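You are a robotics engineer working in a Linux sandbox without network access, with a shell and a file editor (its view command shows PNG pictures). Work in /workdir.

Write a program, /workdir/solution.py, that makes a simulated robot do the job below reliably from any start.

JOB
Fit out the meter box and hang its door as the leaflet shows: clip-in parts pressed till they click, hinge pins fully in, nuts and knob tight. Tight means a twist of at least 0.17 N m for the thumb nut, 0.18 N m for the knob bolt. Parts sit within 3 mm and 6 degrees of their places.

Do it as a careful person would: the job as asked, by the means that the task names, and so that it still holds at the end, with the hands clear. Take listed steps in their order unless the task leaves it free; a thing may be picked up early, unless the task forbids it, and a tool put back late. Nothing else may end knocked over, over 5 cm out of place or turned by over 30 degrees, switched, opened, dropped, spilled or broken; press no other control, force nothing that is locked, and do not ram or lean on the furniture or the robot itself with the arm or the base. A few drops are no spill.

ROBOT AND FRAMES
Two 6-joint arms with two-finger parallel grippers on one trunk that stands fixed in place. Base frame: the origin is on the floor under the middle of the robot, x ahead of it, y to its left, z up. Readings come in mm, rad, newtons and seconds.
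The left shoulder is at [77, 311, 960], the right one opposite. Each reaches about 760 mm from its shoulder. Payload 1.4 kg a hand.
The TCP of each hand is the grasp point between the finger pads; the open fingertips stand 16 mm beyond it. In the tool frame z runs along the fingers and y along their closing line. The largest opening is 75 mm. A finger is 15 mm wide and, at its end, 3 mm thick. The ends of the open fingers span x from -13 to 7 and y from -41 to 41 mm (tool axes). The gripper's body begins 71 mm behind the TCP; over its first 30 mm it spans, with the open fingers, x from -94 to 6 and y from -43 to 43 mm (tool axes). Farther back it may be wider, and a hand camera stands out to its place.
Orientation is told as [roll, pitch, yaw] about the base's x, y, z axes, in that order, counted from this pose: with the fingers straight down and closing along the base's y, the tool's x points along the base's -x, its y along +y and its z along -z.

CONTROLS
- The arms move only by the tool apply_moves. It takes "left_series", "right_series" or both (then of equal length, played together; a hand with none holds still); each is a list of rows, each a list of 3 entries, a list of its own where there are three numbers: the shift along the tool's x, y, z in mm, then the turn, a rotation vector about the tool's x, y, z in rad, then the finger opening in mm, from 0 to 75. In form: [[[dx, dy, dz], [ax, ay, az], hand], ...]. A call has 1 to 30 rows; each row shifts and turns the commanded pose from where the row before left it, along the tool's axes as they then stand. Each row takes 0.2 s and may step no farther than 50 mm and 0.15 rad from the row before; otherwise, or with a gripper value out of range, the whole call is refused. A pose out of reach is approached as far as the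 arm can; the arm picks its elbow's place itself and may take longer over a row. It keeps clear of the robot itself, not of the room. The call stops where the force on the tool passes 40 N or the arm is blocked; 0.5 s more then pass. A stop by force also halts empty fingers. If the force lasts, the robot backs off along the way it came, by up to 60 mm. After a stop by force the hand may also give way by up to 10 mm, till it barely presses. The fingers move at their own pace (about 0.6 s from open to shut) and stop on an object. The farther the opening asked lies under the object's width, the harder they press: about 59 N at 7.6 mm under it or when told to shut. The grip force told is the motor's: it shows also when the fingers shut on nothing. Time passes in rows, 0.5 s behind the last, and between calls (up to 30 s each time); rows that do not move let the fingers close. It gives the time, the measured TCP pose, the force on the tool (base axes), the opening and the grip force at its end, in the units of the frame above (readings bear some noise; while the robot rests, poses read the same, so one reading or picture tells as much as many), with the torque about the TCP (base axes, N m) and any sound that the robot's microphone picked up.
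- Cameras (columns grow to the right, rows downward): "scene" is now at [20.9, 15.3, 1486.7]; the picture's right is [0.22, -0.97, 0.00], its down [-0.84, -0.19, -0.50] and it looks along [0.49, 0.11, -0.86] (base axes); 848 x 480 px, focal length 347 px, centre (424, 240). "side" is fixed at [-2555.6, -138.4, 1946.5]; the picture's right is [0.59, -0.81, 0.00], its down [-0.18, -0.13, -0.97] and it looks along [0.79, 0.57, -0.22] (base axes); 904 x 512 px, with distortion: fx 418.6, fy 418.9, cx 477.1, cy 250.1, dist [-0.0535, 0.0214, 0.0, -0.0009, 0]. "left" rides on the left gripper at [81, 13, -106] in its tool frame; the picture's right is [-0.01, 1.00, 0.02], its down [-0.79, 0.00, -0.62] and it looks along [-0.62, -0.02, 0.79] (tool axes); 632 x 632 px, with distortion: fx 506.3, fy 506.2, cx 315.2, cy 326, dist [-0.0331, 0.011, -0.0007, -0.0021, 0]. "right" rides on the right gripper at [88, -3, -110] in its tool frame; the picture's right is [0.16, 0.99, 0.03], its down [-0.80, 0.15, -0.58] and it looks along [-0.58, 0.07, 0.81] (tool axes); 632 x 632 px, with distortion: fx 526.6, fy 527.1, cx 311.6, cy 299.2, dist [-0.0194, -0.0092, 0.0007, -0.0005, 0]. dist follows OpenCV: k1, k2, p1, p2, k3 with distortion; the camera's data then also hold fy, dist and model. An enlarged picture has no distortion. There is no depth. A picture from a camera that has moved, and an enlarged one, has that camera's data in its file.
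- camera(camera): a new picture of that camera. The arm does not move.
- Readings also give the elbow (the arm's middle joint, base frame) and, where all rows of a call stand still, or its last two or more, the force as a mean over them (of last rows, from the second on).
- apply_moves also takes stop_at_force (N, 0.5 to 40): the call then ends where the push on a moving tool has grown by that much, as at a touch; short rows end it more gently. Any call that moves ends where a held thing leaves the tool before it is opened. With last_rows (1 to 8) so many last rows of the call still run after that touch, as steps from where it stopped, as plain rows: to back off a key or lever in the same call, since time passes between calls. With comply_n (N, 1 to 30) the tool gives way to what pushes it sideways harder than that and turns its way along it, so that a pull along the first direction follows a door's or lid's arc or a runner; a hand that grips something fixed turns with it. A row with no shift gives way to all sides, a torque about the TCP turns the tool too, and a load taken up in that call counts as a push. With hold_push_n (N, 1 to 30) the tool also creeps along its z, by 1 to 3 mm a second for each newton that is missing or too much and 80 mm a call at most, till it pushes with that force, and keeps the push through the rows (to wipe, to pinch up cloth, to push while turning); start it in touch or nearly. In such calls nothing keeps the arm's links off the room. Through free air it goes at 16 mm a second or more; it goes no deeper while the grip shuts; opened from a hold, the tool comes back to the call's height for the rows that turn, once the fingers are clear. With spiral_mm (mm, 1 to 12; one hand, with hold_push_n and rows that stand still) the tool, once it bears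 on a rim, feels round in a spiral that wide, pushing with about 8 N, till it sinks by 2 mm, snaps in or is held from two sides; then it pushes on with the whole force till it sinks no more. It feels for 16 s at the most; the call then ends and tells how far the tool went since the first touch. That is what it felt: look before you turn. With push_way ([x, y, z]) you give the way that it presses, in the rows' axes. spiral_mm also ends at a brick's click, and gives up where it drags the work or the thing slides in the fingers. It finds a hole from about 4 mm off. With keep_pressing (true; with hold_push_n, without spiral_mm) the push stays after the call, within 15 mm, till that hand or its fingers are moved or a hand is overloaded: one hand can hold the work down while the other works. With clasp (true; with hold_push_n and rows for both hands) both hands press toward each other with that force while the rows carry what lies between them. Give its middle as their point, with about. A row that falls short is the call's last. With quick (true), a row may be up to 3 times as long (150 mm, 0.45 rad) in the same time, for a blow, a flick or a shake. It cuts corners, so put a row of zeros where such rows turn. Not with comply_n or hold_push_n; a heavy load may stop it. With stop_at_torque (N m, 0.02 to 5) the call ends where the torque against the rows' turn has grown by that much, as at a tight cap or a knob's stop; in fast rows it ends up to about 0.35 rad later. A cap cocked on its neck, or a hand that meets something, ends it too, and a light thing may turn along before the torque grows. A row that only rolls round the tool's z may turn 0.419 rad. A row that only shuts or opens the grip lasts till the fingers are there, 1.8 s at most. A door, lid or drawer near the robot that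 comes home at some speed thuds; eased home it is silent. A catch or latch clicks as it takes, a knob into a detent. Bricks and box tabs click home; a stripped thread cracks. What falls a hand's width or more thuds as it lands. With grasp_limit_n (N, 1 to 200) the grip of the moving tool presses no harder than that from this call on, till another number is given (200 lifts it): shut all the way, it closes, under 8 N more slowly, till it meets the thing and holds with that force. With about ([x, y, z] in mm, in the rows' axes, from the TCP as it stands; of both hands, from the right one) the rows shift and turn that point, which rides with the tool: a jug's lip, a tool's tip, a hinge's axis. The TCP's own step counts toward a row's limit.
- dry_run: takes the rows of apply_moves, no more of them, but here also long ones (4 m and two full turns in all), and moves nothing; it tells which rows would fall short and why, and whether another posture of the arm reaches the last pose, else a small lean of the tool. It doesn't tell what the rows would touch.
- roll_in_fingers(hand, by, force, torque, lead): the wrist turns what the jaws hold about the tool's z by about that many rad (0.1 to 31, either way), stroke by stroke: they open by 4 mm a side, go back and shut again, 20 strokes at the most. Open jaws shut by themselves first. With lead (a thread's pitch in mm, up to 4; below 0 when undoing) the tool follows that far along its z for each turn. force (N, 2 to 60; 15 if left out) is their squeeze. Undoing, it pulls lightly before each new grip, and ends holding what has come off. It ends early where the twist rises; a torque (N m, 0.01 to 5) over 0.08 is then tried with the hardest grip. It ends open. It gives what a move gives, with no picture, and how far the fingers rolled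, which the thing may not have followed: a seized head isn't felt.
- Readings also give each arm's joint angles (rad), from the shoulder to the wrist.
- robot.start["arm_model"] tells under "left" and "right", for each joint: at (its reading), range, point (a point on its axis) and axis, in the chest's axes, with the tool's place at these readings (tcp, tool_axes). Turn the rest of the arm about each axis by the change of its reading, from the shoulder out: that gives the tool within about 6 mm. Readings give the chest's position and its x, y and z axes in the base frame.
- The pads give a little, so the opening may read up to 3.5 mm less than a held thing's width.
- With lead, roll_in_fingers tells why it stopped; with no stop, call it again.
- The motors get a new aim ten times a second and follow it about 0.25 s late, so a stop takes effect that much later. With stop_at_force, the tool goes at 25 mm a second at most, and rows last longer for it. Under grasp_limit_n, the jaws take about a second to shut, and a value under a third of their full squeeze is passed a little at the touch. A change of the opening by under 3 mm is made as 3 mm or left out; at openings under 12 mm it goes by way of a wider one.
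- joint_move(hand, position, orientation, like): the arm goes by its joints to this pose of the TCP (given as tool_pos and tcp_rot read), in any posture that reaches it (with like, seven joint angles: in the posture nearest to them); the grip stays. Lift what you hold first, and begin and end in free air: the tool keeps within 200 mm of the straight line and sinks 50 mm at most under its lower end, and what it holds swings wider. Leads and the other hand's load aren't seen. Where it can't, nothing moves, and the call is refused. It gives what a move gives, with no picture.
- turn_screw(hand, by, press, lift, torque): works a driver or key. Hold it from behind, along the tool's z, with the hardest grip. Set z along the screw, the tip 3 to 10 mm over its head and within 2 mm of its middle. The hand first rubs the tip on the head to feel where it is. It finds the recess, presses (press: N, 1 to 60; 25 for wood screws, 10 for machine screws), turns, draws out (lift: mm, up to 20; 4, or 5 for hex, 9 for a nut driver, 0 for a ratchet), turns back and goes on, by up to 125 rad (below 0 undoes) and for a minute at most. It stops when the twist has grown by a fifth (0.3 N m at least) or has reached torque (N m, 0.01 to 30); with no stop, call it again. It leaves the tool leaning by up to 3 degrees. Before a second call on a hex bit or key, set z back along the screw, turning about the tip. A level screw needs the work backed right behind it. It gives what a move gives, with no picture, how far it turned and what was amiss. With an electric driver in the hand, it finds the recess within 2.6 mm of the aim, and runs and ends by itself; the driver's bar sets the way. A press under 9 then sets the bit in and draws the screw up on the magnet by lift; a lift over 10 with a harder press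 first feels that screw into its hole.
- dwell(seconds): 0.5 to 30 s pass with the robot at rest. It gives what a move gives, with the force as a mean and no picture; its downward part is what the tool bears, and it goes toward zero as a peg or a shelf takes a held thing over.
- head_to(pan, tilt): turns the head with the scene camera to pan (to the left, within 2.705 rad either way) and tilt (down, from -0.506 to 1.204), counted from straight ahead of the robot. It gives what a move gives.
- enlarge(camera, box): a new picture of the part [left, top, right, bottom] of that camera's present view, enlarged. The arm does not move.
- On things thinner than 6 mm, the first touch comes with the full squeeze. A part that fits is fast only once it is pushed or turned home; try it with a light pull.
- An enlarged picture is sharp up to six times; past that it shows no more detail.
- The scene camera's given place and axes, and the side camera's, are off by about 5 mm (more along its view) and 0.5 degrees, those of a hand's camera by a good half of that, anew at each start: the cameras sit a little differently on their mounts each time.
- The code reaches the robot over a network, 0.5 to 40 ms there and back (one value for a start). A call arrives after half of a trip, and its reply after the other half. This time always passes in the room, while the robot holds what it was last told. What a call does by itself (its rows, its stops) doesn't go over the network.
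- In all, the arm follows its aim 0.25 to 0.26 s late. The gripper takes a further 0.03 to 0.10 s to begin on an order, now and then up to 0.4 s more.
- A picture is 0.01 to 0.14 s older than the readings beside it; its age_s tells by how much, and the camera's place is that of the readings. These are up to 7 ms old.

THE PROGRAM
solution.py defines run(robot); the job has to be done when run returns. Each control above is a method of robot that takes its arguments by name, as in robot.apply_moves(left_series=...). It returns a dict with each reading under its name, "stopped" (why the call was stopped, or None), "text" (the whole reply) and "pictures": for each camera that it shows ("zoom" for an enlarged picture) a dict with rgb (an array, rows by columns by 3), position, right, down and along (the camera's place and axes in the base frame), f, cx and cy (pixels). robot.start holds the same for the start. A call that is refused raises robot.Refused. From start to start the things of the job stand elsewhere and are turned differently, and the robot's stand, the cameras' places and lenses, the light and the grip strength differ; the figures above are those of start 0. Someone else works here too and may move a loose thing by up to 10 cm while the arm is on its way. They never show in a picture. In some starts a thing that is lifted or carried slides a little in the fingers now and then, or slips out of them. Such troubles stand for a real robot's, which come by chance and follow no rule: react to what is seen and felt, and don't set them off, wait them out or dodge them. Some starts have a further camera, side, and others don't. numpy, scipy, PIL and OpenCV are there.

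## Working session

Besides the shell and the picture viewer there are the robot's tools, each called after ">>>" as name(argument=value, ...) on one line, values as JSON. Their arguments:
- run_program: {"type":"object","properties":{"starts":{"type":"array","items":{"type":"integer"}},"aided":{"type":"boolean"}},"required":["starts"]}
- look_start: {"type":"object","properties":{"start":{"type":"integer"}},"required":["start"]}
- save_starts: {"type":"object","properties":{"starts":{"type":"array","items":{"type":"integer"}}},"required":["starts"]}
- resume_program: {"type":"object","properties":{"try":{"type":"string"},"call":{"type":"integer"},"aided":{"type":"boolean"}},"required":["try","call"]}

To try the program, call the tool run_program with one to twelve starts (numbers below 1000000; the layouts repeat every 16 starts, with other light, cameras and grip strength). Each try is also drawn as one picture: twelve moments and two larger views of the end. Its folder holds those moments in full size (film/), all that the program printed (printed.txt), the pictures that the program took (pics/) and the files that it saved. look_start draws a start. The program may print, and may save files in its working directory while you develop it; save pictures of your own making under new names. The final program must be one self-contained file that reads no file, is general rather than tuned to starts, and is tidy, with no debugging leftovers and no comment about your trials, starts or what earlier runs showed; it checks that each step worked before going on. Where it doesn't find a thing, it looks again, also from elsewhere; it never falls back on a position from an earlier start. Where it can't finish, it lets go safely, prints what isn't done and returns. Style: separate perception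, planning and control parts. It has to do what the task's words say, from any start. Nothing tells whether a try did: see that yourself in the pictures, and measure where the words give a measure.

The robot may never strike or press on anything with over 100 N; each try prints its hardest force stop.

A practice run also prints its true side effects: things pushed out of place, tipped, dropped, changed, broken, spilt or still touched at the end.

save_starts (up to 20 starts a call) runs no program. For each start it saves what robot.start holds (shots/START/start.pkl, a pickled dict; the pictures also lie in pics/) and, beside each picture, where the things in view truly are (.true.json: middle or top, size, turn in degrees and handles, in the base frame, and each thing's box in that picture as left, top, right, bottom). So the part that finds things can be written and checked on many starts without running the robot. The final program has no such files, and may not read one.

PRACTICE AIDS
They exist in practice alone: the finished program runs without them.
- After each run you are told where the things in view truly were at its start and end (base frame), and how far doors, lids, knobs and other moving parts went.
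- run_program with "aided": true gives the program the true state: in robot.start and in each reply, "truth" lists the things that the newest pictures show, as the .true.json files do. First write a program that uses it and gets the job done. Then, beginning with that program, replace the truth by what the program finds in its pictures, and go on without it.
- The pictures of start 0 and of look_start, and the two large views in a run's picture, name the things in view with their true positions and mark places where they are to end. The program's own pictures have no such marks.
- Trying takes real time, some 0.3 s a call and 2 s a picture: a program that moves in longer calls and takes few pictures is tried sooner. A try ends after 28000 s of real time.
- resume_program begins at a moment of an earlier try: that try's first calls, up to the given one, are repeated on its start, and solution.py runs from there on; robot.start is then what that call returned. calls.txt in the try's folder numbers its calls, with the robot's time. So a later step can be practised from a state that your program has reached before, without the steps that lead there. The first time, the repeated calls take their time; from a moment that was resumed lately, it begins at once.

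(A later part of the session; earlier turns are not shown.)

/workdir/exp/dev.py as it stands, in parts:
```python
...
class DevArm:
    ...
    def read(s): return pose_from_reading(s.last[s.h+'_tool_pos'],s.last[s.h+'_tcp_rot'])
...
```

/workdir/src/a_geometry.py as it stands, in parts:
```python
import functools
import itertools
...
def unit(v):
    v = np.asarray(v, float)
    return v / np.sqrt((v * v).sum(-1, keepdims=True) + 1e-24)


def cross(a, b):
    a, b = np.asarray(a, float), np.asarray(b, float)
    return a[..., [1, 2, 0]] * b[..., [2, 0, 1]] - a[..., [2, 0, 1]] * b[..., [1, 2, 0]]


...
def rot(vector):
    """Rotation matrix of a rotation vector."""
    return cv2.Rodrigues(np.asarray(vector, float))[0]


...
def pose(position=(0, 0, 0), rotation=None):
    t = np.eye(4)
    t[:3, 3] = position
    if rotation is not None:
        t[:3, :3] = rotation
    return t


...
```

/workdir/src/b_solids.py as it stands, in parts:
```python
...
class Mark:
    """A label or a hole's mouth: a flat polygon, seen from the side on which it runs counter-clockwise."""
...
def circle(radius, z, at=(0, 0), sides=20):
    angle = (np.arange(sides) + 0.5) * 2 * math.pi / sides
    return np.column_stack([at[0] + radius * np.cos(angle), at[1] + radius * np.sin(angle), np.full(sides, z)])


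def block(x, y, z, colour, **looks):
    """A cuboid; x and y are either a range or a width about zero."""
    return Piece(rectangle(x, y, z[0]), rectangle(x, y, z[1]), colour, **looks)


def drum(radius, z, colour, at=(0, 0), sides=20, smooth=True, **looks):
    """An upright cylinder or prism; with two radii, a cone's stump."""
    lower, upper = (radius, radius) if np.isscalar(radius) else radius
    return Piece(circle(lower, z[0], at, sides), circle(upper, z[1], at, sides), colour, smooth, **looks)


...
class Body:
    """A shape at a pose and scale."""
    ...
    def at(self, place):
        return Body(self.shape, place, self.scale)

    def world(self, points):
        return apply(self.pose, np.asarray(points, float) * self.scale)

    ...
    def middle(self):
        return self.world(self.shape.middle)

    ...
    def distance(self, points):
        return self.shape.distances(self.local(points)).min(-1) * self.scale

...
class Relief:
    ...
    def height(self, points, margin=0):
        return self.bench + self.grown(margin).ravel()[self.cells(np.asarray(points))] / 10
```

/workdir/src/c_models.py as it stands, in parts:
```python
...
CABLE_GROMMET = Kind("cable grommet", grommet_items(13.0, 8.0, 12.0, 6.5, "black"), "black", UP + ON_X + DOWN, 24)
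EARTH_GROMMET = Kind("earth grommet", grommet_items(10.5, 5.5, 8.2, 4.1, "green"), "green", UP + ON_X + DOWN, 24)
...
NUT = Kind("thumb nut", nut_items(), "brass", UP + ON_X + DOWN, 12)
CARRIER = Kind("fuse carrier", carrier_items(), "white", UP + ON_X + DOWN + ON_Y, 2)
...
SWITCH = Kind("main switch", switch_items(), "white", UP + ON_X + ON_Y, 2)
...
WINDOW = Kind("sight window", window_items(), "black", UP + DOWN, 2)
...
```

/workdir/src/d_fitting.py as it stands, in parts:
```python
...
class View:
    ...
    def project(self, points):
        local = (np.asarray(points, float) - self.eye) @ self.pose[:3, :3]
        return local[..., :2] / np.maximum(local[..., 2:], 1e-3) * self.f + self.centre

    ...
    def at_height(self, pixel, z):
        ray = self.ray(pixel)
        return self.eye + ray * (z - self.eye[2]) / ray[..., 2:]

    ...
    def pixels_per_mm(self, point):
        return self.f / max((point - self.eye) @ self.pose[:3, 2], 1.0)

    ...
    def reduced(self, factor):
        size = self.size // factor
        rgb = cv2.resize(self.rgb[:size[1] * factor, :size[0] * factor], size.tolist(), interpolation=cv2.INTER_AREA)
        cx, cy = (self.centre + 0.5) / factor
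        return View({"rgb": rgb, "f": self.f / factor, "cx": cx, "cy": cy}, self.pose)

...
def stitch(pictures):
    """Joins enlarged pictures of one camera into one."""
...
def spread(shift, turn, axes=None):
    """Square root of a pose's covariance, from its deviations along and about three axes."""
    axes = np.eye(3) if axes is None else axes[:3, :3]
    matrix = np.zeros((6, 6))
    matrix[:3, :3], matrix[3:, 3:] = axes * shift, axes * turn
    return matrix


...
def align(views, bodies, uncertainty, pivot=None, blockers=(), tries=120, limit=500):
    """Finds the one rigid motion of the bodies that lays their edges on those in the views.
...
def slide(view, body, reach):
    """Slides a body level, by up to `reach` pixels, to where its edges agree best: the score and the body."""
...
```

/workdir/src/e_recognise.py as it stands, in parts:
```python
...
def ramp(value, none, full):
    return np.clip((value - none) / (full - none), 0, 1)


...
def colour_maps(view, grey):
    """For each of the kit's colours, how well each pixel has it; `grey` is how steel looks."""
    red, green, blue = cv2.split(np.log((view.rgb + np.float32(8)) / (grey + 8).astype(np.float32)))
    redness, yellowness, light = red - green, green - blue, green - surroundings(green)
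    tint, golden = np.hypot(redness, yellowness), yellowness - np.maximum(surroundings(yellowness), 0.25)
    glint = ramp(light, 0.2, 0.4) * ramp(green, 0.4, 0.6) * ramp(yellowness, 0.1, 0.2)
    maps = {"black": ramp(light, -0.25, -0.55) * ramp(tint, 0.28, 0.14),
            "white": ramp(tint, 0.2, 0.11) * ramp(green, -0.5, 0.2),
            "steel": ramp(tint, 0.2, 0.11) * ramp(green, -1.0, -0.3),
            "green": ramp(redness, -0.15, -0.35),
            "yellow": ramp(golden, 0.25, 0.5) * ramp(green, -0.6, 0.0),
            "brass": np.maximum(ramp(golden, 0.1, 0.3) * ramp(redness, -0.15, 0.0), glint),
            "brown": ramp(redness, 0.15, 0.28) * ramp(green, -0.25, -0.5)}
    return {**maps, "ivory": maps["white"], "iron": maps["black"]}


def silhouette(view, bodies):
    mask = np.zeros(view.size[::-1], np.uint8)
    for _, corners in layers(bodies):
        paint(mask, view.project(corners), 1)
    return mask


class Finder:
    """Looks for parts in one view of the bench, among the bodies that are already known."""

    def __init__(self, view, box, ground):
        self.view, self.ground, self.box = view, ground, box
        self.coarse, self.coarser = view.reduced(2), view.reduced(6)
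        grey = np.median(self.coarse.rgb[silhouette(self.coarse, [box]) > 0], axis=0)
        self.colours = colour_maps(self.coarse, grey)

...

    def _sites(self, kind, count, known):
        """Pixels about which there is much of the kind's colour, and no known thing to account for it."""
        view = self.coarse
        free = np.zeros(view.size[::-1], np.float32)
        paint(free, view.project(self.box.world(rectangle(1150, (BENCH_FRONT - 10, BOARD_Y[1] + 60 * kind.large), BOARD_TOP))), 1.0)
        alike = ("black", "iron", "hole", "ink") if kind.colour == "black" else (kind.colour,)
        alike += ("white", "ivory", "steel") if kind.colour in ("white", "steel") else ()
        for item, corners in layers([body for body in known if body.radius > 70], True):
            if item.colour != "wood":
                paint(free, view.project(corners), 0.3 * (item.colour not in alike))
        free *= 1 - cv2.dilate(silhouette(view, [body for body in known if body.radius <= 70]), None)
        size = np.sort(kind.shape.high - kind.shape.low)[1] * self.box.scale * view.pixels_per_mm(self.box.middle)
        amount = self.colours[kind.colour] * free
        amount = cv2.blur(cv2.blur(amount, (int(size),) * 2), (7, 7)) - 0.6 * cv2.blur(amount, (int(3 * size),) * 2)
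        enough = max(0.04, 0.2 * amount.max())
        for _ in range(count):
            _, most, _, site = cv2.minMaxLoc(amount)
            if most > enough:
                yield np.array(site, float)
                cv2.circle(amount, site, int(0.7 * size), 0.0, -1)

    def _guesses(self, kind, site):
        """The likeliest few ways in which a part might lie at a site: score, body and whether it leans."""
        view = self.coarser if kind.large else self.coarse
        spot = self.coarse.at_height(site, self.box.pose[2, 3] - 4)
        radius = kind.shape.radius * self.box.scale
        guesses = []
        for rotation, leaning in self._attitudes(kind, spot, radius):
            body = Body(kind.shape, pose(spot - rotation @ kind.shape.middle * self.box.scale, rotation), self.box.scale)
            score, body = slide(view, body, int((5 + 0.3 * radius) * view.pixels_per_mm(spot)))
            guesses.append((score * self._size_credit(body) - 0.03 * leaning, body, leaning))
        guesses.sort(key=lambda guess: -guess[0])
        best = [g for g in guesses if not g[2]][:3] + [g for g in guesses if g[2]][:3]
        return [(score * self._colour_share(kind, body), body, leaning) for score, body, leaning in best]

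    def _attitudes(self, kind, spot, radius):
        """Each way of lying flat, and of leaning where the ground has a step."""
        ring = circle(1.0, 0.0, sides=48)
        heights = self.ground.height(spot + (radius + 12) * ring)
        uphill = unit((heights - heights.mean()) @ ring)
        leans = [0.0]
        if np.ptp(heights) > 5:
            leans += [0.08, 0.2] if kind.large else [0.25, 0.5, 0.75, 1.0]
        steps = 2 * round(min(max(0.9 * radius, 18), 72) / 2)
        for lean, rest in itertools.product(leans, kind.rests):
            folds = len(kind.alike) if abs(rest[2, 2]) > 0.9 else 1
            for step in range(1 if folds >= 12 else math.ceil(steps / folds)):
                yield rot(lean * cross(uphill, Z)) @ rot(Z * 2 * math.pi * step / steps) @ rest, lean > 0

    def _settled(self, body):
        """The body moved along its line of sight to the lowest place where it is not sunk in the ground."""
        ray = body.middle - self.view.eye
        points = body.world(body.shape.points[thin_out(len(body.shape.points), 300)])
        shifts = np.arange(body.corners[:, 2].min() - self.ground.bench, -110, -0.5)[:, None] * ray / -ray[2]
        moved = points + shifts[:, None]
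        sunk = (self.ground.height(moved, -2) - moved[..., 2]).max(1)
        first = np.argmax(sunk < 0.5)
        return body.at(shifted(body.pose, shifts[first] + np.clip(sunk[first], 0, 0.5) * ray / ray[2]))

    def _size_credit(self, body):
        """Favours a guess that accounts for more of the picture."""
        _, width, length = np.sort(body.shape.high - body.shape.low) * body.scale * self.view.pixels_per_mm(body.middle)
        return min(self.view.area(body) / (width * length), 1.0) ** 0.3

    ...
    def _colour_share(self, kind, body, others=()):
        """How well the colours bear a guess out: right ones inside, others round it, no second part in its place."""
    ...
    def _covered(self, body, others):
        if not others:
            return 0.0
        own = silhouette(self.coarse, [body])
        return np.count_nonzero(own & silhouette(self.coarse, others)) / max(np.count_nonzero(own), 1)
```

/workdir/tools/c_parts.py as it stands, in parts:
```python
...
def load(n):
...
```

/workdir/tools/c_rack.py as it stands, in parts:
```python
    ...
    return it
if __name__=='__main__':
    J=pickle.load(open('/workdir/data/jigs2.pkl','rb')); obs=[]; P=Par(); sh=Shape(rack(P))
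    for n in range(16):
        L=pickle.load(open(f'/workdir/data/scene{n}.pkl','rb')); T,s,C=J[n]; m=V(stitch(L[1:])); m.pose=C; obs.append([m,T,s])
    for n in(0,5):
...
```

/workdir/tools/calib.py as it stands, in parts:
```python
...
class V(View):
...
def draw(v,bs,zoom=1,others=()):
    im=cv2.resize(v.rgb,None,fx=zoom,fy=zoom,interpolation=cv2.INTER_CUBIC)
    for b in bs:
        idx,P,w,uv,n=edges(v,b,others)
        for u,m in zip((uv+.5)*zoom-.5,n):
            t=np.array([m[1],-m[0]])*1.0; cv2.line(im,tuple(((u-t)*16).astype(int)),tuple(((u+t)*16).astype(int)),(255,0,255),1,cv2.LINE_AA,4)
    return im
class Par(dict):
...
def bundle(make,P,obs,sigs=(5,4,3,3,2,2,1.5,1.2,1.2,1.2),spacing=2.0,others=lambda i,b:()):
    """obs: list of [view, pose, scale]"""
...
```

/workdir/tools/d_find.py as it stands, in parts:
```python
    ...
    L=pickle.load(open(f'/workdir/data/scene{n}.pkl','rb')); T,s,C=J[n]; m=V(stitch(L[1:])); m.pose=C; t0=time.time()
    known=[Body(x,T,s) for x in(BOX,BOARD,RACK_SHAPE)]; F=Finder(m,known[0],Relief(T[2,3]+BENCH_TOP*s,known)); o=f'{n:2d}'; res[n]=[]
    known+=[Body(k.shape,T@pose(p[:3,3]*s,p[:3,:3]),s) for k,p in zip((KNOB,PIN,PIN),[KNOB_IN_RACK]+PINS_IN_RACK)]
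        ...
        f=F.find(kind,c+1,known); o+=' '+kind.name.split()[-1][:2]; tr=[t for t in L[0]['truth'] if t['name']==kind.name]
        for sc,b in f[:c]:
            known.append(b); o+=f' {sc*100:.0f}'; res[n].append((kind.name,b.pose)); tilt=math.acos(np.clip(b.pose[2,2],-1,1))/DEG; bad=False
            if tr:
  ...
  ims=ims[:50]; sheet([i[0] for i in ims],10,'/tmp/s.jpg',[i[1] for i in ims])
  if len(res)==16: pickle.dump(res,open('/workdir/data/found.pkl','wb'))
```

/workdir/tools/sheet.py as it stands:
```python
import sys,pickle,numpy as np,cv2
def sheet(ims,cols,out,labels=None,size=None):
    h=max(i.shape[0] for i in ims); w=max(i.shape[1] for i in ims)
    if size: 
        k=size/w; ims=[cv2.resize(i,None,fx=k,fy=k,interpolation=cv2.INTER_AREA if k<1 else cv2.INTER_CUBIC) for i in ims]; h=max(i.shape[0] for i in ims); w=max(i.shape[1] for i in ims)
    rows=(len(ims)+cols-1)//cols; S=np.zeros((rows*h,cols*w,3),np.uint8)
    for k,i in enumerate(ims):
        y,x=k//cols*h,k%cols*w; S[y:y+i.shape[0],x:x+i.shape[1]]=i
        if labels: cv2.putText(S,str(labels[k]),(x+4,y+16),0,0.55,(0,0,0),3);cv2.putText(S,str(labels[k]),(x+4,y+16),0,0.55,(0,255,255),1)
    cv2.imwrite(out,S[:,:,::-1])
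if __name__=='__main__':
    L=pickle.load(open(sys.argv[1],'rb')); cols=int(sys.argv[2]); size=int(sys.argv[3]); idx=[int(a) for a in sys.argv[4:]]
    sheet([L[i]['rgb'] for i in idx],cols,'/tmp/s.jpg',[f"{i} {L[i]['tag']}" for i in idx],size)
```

View /tmp/s.jpg

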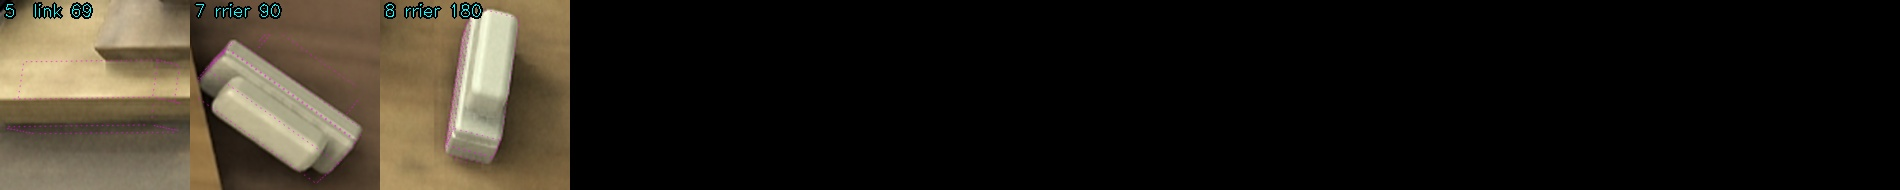

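```bash
cd /workdir && export OMP_NUM_THREADS=1 && python - <<'E'
s=open('src/e_recognise.py').read()
a=s.index('class Finder'); b=s.index('    def _sites')
s=s[:a]+'''Guess = collections.namedtuple("Guess", "score body leaning doubt")


def best_first(guesses):
    return sorted(guesses, key=lambda guess: -guess.score)


class Finder:
    """Looks for parts in one view of the bench; `ground` is what they may be lying on."""

    def __init__(self, view, box, grey, ground):
        self.view, self.ground, self.box = view, ground, box
        self.coarse, self.coarser = view.reduced(2), view.reduced(6)
        self.colours = colour_maps(self.coarse, grey)

    def find(self, kind, count, known):
        """The best guesses for up to `count` parts of a kind, apart from the known bodies."""
        guesses = [guess for site in self._sites(kind, 2 * count + 7, known) for guess in self._guesses(kind, site)]
        guesses = best_first(guesses)[:8 + 6 * count]
        found = []
        for guess in best_first(self.refine(kind, g, known) for g in guesses if g.score > 0.35 * guesses[0].score):
            if len(found) < count and self._covered(guess.body, [other.body for other in found]) < 0.3:
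                found.append(guess)
        return found

    def refine(self, kind, guess, known):
        """Fits a guess to the sharp picture, keeping it on the ground."""
        body = guess.body
        turn = min(2.5 / body.radius, 0.14)
        lean = max(turn, 0.1 * (not kind.large)) if guess.leaning else 0.004
        near = [other for other in known if other.distance(body.middle) < body.radius + 40]
        for share in (1.0, 0.3):
            fit = align([self.view], [body], share * spread([1.5, 1.5, 0.5], [lean, lean, turn]), None, near, 40)
            body = self._settled(body.at(fit.motion @ body.pose))
        score = fit.score * self._size_credit(body) * self._colour_share(kind, body, near)
        return guess._replace(score=score - guess.doubt, body=body)

'''+s[b:]
a=s.index('    def _guesses'); b=s.index('    def _settled')
s=s[:a]+'''    def _guesses(self, kind, site):
        """The likeliest few ways in which a part might lie at a site."""
        view = self.coarser if kind.large else self.coarse
        spot = self.coarse.at_height(site, self.box.pose[2, 3] - 4)
        radius = kind.shape.radius * self.box.scale

        def attempt(middle, rotation, reach, leaning, doubt):
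            body = Body(kind.shape, pose(middle - rotation @ kind.shape.middle * self.box.scale, rotation), self.box.scale)
            score, body = slide(view, body, math.ceil(reach * view.pixels_per_mm(spot)))
            return Guess(score * self._size_credit(body) - doubt / 2, body, leaning, doubt)

        guesses = best_first(attempt(spot, rotation, 5 + 0.3 * radius, leaning, doubt)
                             for rotation, leaning, doubt in self._attitudes(kind, spot, radius))
        best = [guess for guess in guesses if not guess.leaning][:4]
        for guess in [guess for guess in guesses if guess.leaning][:3]:
            for turn in itertools.product((0.25, 0.25, 0.12), (X, -X, Y, -Y, Z, -Z)):
                rotation = rot(turn[0] * turn[1] * (0.2 if kind.large else 1)) @ guess.body.pose[:3, :3]
                guess = best_first([guess, attempt(guess.body.middle, rotation, 3, True, guess.doubt)])[0]
            best.append(guess)
        return [guess._replace(score=guess.score * self._colour_share(kind, guess.body)) for guess in best]

    def _attitudes(self, kind, spot, radius):
        """Each way of lying flat, and of leaning where the ground has a step, with how unlikely it is."""
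        ring = circle(1.0, 0.0, sides=48)
        heights = self.ground.height(spot + (radius + 12) * ring)
        axis = cross(unit((heights - heights.mean()) @ ring), Z)
        leans = [0.0]
        if np.ptp(heights) > 5:
            leans += [0.12] if kind.large else [0.3, 0.6, 0.9]
        steps = 2 * round(min(max(0.9 * radius, 18), 72) / 2)
        for lean, (rank, rest) in itertools.product(leans, enumerate(kind.rests)):
            folds = len(kind.alike) if abs(rest[2, 2]) > 0.9 else 1
            doubt = 0.04 * (lean > 0) + 0.06 * (rank > 1 and not kind.round)
            for step in range(1 if folds >= 12 else math.ceil(steps / folds)):
                yield rot(lean * axis) @ rot(Z * 2 * math.pi * step / steps) @ rest, lean > 0, doubt

'''+s[b:]
s=s.replace("ramp(light, 0.2, 0.4) * ramp(green, 0.4, 0.6)","ramp(light, 0.25, 0.5) * ramp(green, 0.5, 0.7)")
open('src/e_recognise.py','w').write(s)
s=open('src/a_geometry.py').read().replace("import functools","import collections\nimport functools"); open('src/a_geometry.py','w').write(s)
s=open('tools/d_find.py').read()
s=s.replace("Finder(m,known[0],","Finder(m,known[0],np.median(m.rgb[silhouette(m,known[:1])>0],axis=0),").replace("for sc,b in f[:c]:","for sc,b,lean,_ in f[:c]:").replace("bad=False","bad=lean or (tilt>20 and kind not in(CARRIER,SWITCH))")
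open('tools/d_find.py','w').write(s)
E
cd tools; python d_find.py | grep -E '!|MISS'
```

```text
11 do 58|- bo 67|- me 64|12 wi 78|- sw 69|34 co 65|- ca 71 63 57|- li 63(!-1 t70/0)|- gr 60 32|- gr 71|- nu 73 71|- 13s
```

View /tmp/s.jpg

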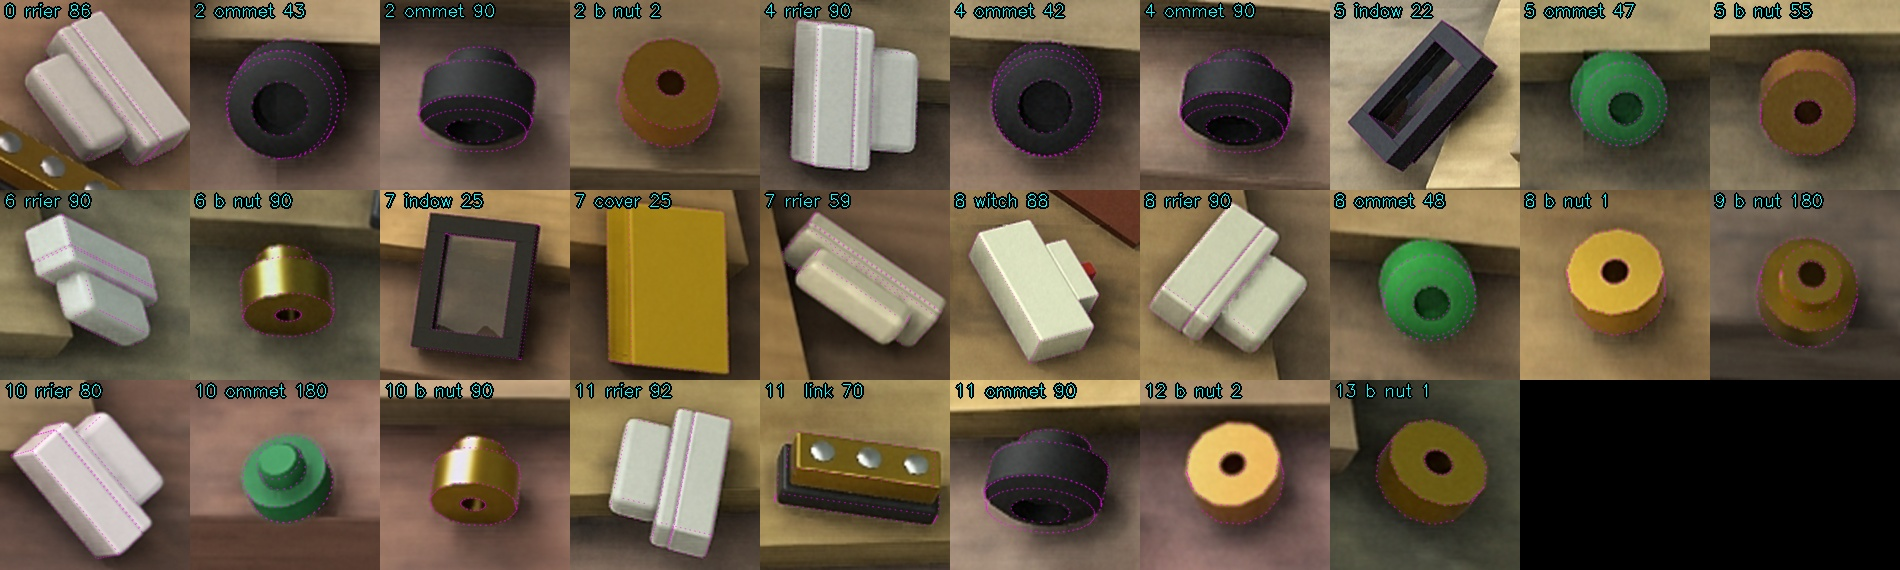

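```bash
cd /workdir && export OMP_NUM_THREADS=1 && python - <<'E'
s=open('src/e_recognise.py').read()
s=s.replace("score=score - guess.doubt, body=body)","score=score - guess.doubt - 0.12 * self._topples(body), body=body)")
s=s.replace('''    def _size_credit''','''    def _topples(self, body):
        """From 0, where the body's middle lies over what bears it, to 1, where it lies well outside."""
        points = body.world(body.shape.points)
        gaps = points[:, 2] - self.ground.height(points, 2)
        feet = cv2.convexHull(points[gaps < max(gaps.min(), 0) + 2, :2].astype(np.float32))
        return float(ramp(-cv2.pointPolygonTest(feet, body.middle[:2].tolist(), True), 1, 3))

    def _size_credit''')
open('src/e_recognise.py','w').write(s)
E
cat > tools/c_small.py <<'E'
from calib import *
from c_rack import hand_views
J=pickle.load(open('/workdir/data/jigs2.pkl','rb')); R=pickle.load(open('/workdir/data/found.pkl','rb'))
def sub(m,b):
    u=m.project(b.middle).astype(int); r=int(b.radius*1.3*m.pixels_per_mm(b.middle))+8; x,y=max(u[0]-r,0),max(u[1]-r,0); v=V(dict(rgb=m.rgb[y:u[1]+r,x:u[0]+r].copy(),f=m.f,cx=m.centre[0]+.5-x,cy=m.centre[1]+.5-y,position=m.eye,right=m.pose[:3,0],down=m.pose[:3,1],along=m.pose[:3,2],cam='scene')); return v
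def grom(r,c):
    def f(P):
        h0,h1,h2=P('h0',5.5),P('h1',13.5),P('h2',16)
        return [drum((P('s0',r-5.3),P('s1',r-5.2)),(0,h0),c),drum(P('r',r,.01),(h0,h1),c),drum((P('r'),P('cr',r-2.5)),(h1,h2),c,weight=.5),Mark(circle(P('re',r*.45),h2),c)]
    return f
def nut(P): return [drum(P('b',6),(0,P('h0',5.5)),'brass'),drum(P('r',11.5,.01),(P('h0'),P('h',16)),'brass',sides=12),Mark(circle(P('ho',3.3),P('h')),'hole'),Mark(circle(P('ho'),0)[::-1],'hole')]
def win(P):
    w,l=P('W',56,.01),P('L',46); a,b=P('w',40),P('l',30); h0,h=P('h0',4.5),P('h',12.5); sw,sl=P('sw',46.8,.01),P('sl',36.8,.01)
    def ring(W,L,z): return [block(W,(-L/2,-b/2),z,'black'),block(W,(b/2,L/2),z,'black'),block((-W/2,-a/2),b,z,'black'),block((a/2,W/2),b,z,'black')]
    return ring(sw,sl,(0,h0))+ring(w,l,(h0,h))
if __name__=='__main__':
  O={k:[] for k in(CABLE_GROMMET,EARTH_GROMMET,NUT,WINDOW)}; S={}
  for n in range(16):
    L=pickle.load(open(f'/workdir/data/scene{n}.pkl','rb')); T,s,C=J[n]; m=V(stitch(L[1:])); m.pose=C
    for t in L[0]['truth']: S.setdefault(t['name'],[]).append(np.array(t['size'])/s)
    for k in O:
        for name,P in R[n]:
            if name==k.name: O[k].append([sub(m,Body(k.shape,P,s)),P,s])
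  print({k:np.mean(v,0).round(1).tolist() for k,v in S.items()}); ims=[]
  for k,f in zip(O,(grom(13,'black'),grom(10.5,'green'),nut,win)):
    print(k.name); sh=bundle(f,Par(),O[k],(2,2,1.5,1.2,1.2,1.2,1.2),1.5); o=sorted(O[k],key=lambda o:o[1][2,2]); ims+=[cv2.resize(draw(v,[Body(sh,P,s)],5),(300,300),interpolation=cv2.INTER_AREA) for v,P,s in o[:2]+o[-1:]]
  sheet(ims,6,'/tmp/s.jpg')
E
cd tools; python c_small.py | grep -v '^q\|^ '
```

```text
{'fuse board': [240.0, 123.0, 19.2], 'case door': [271.3, 222.7, 41.9], 'hinge pin': [10.9, 10.9, 61.0], 'cable grommet': [26.0, 25.4, 17.1], 'earth grommet': [21.3, 20.9, 17.1], 'thumb nut': [23.1, 23.1, 16.0], 'fuse carrier': [13.9, 41.9, 31.1], 'neutral link': [44.0, 16.0, 19.2], 'main switch': [18.1, 54.0, 38.9], 'electric meter': [51.9, 92.0, 34.1], 'terminal cover': [48.7, 28.6, 16.0]}
cable grommet
h0=5.11(0.5) h1=13.60(0.5) h2=16.60(0.5) s0=7.08(0.7) s1=7.80(2.0) r=13.00(0.0) cr=11.93(0.1) re=6.42(0.1)
earth grommet
h0=5.72(0.9) h1=14.14(0.9) h2=17.12(0.9) s0=4.29(0.4) s1=5.86(0.6) r=10.50(0.0) cr=9.45(0.1) re=3.96(0.1)
thumb nut
b=7.07(0.3) h0=6.17(0.5) r=11.50(0.0) h=16.36(0.5) ho=3.06(0.1)
sight window
W=56.00(0.0) L=45.73(0.1) w=40.16(0.1) l=30.09(0.1) h0=3.85(0.2) h=12.73(0.2) sw=46.80(0.0) sl=36.80(0.0)
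```

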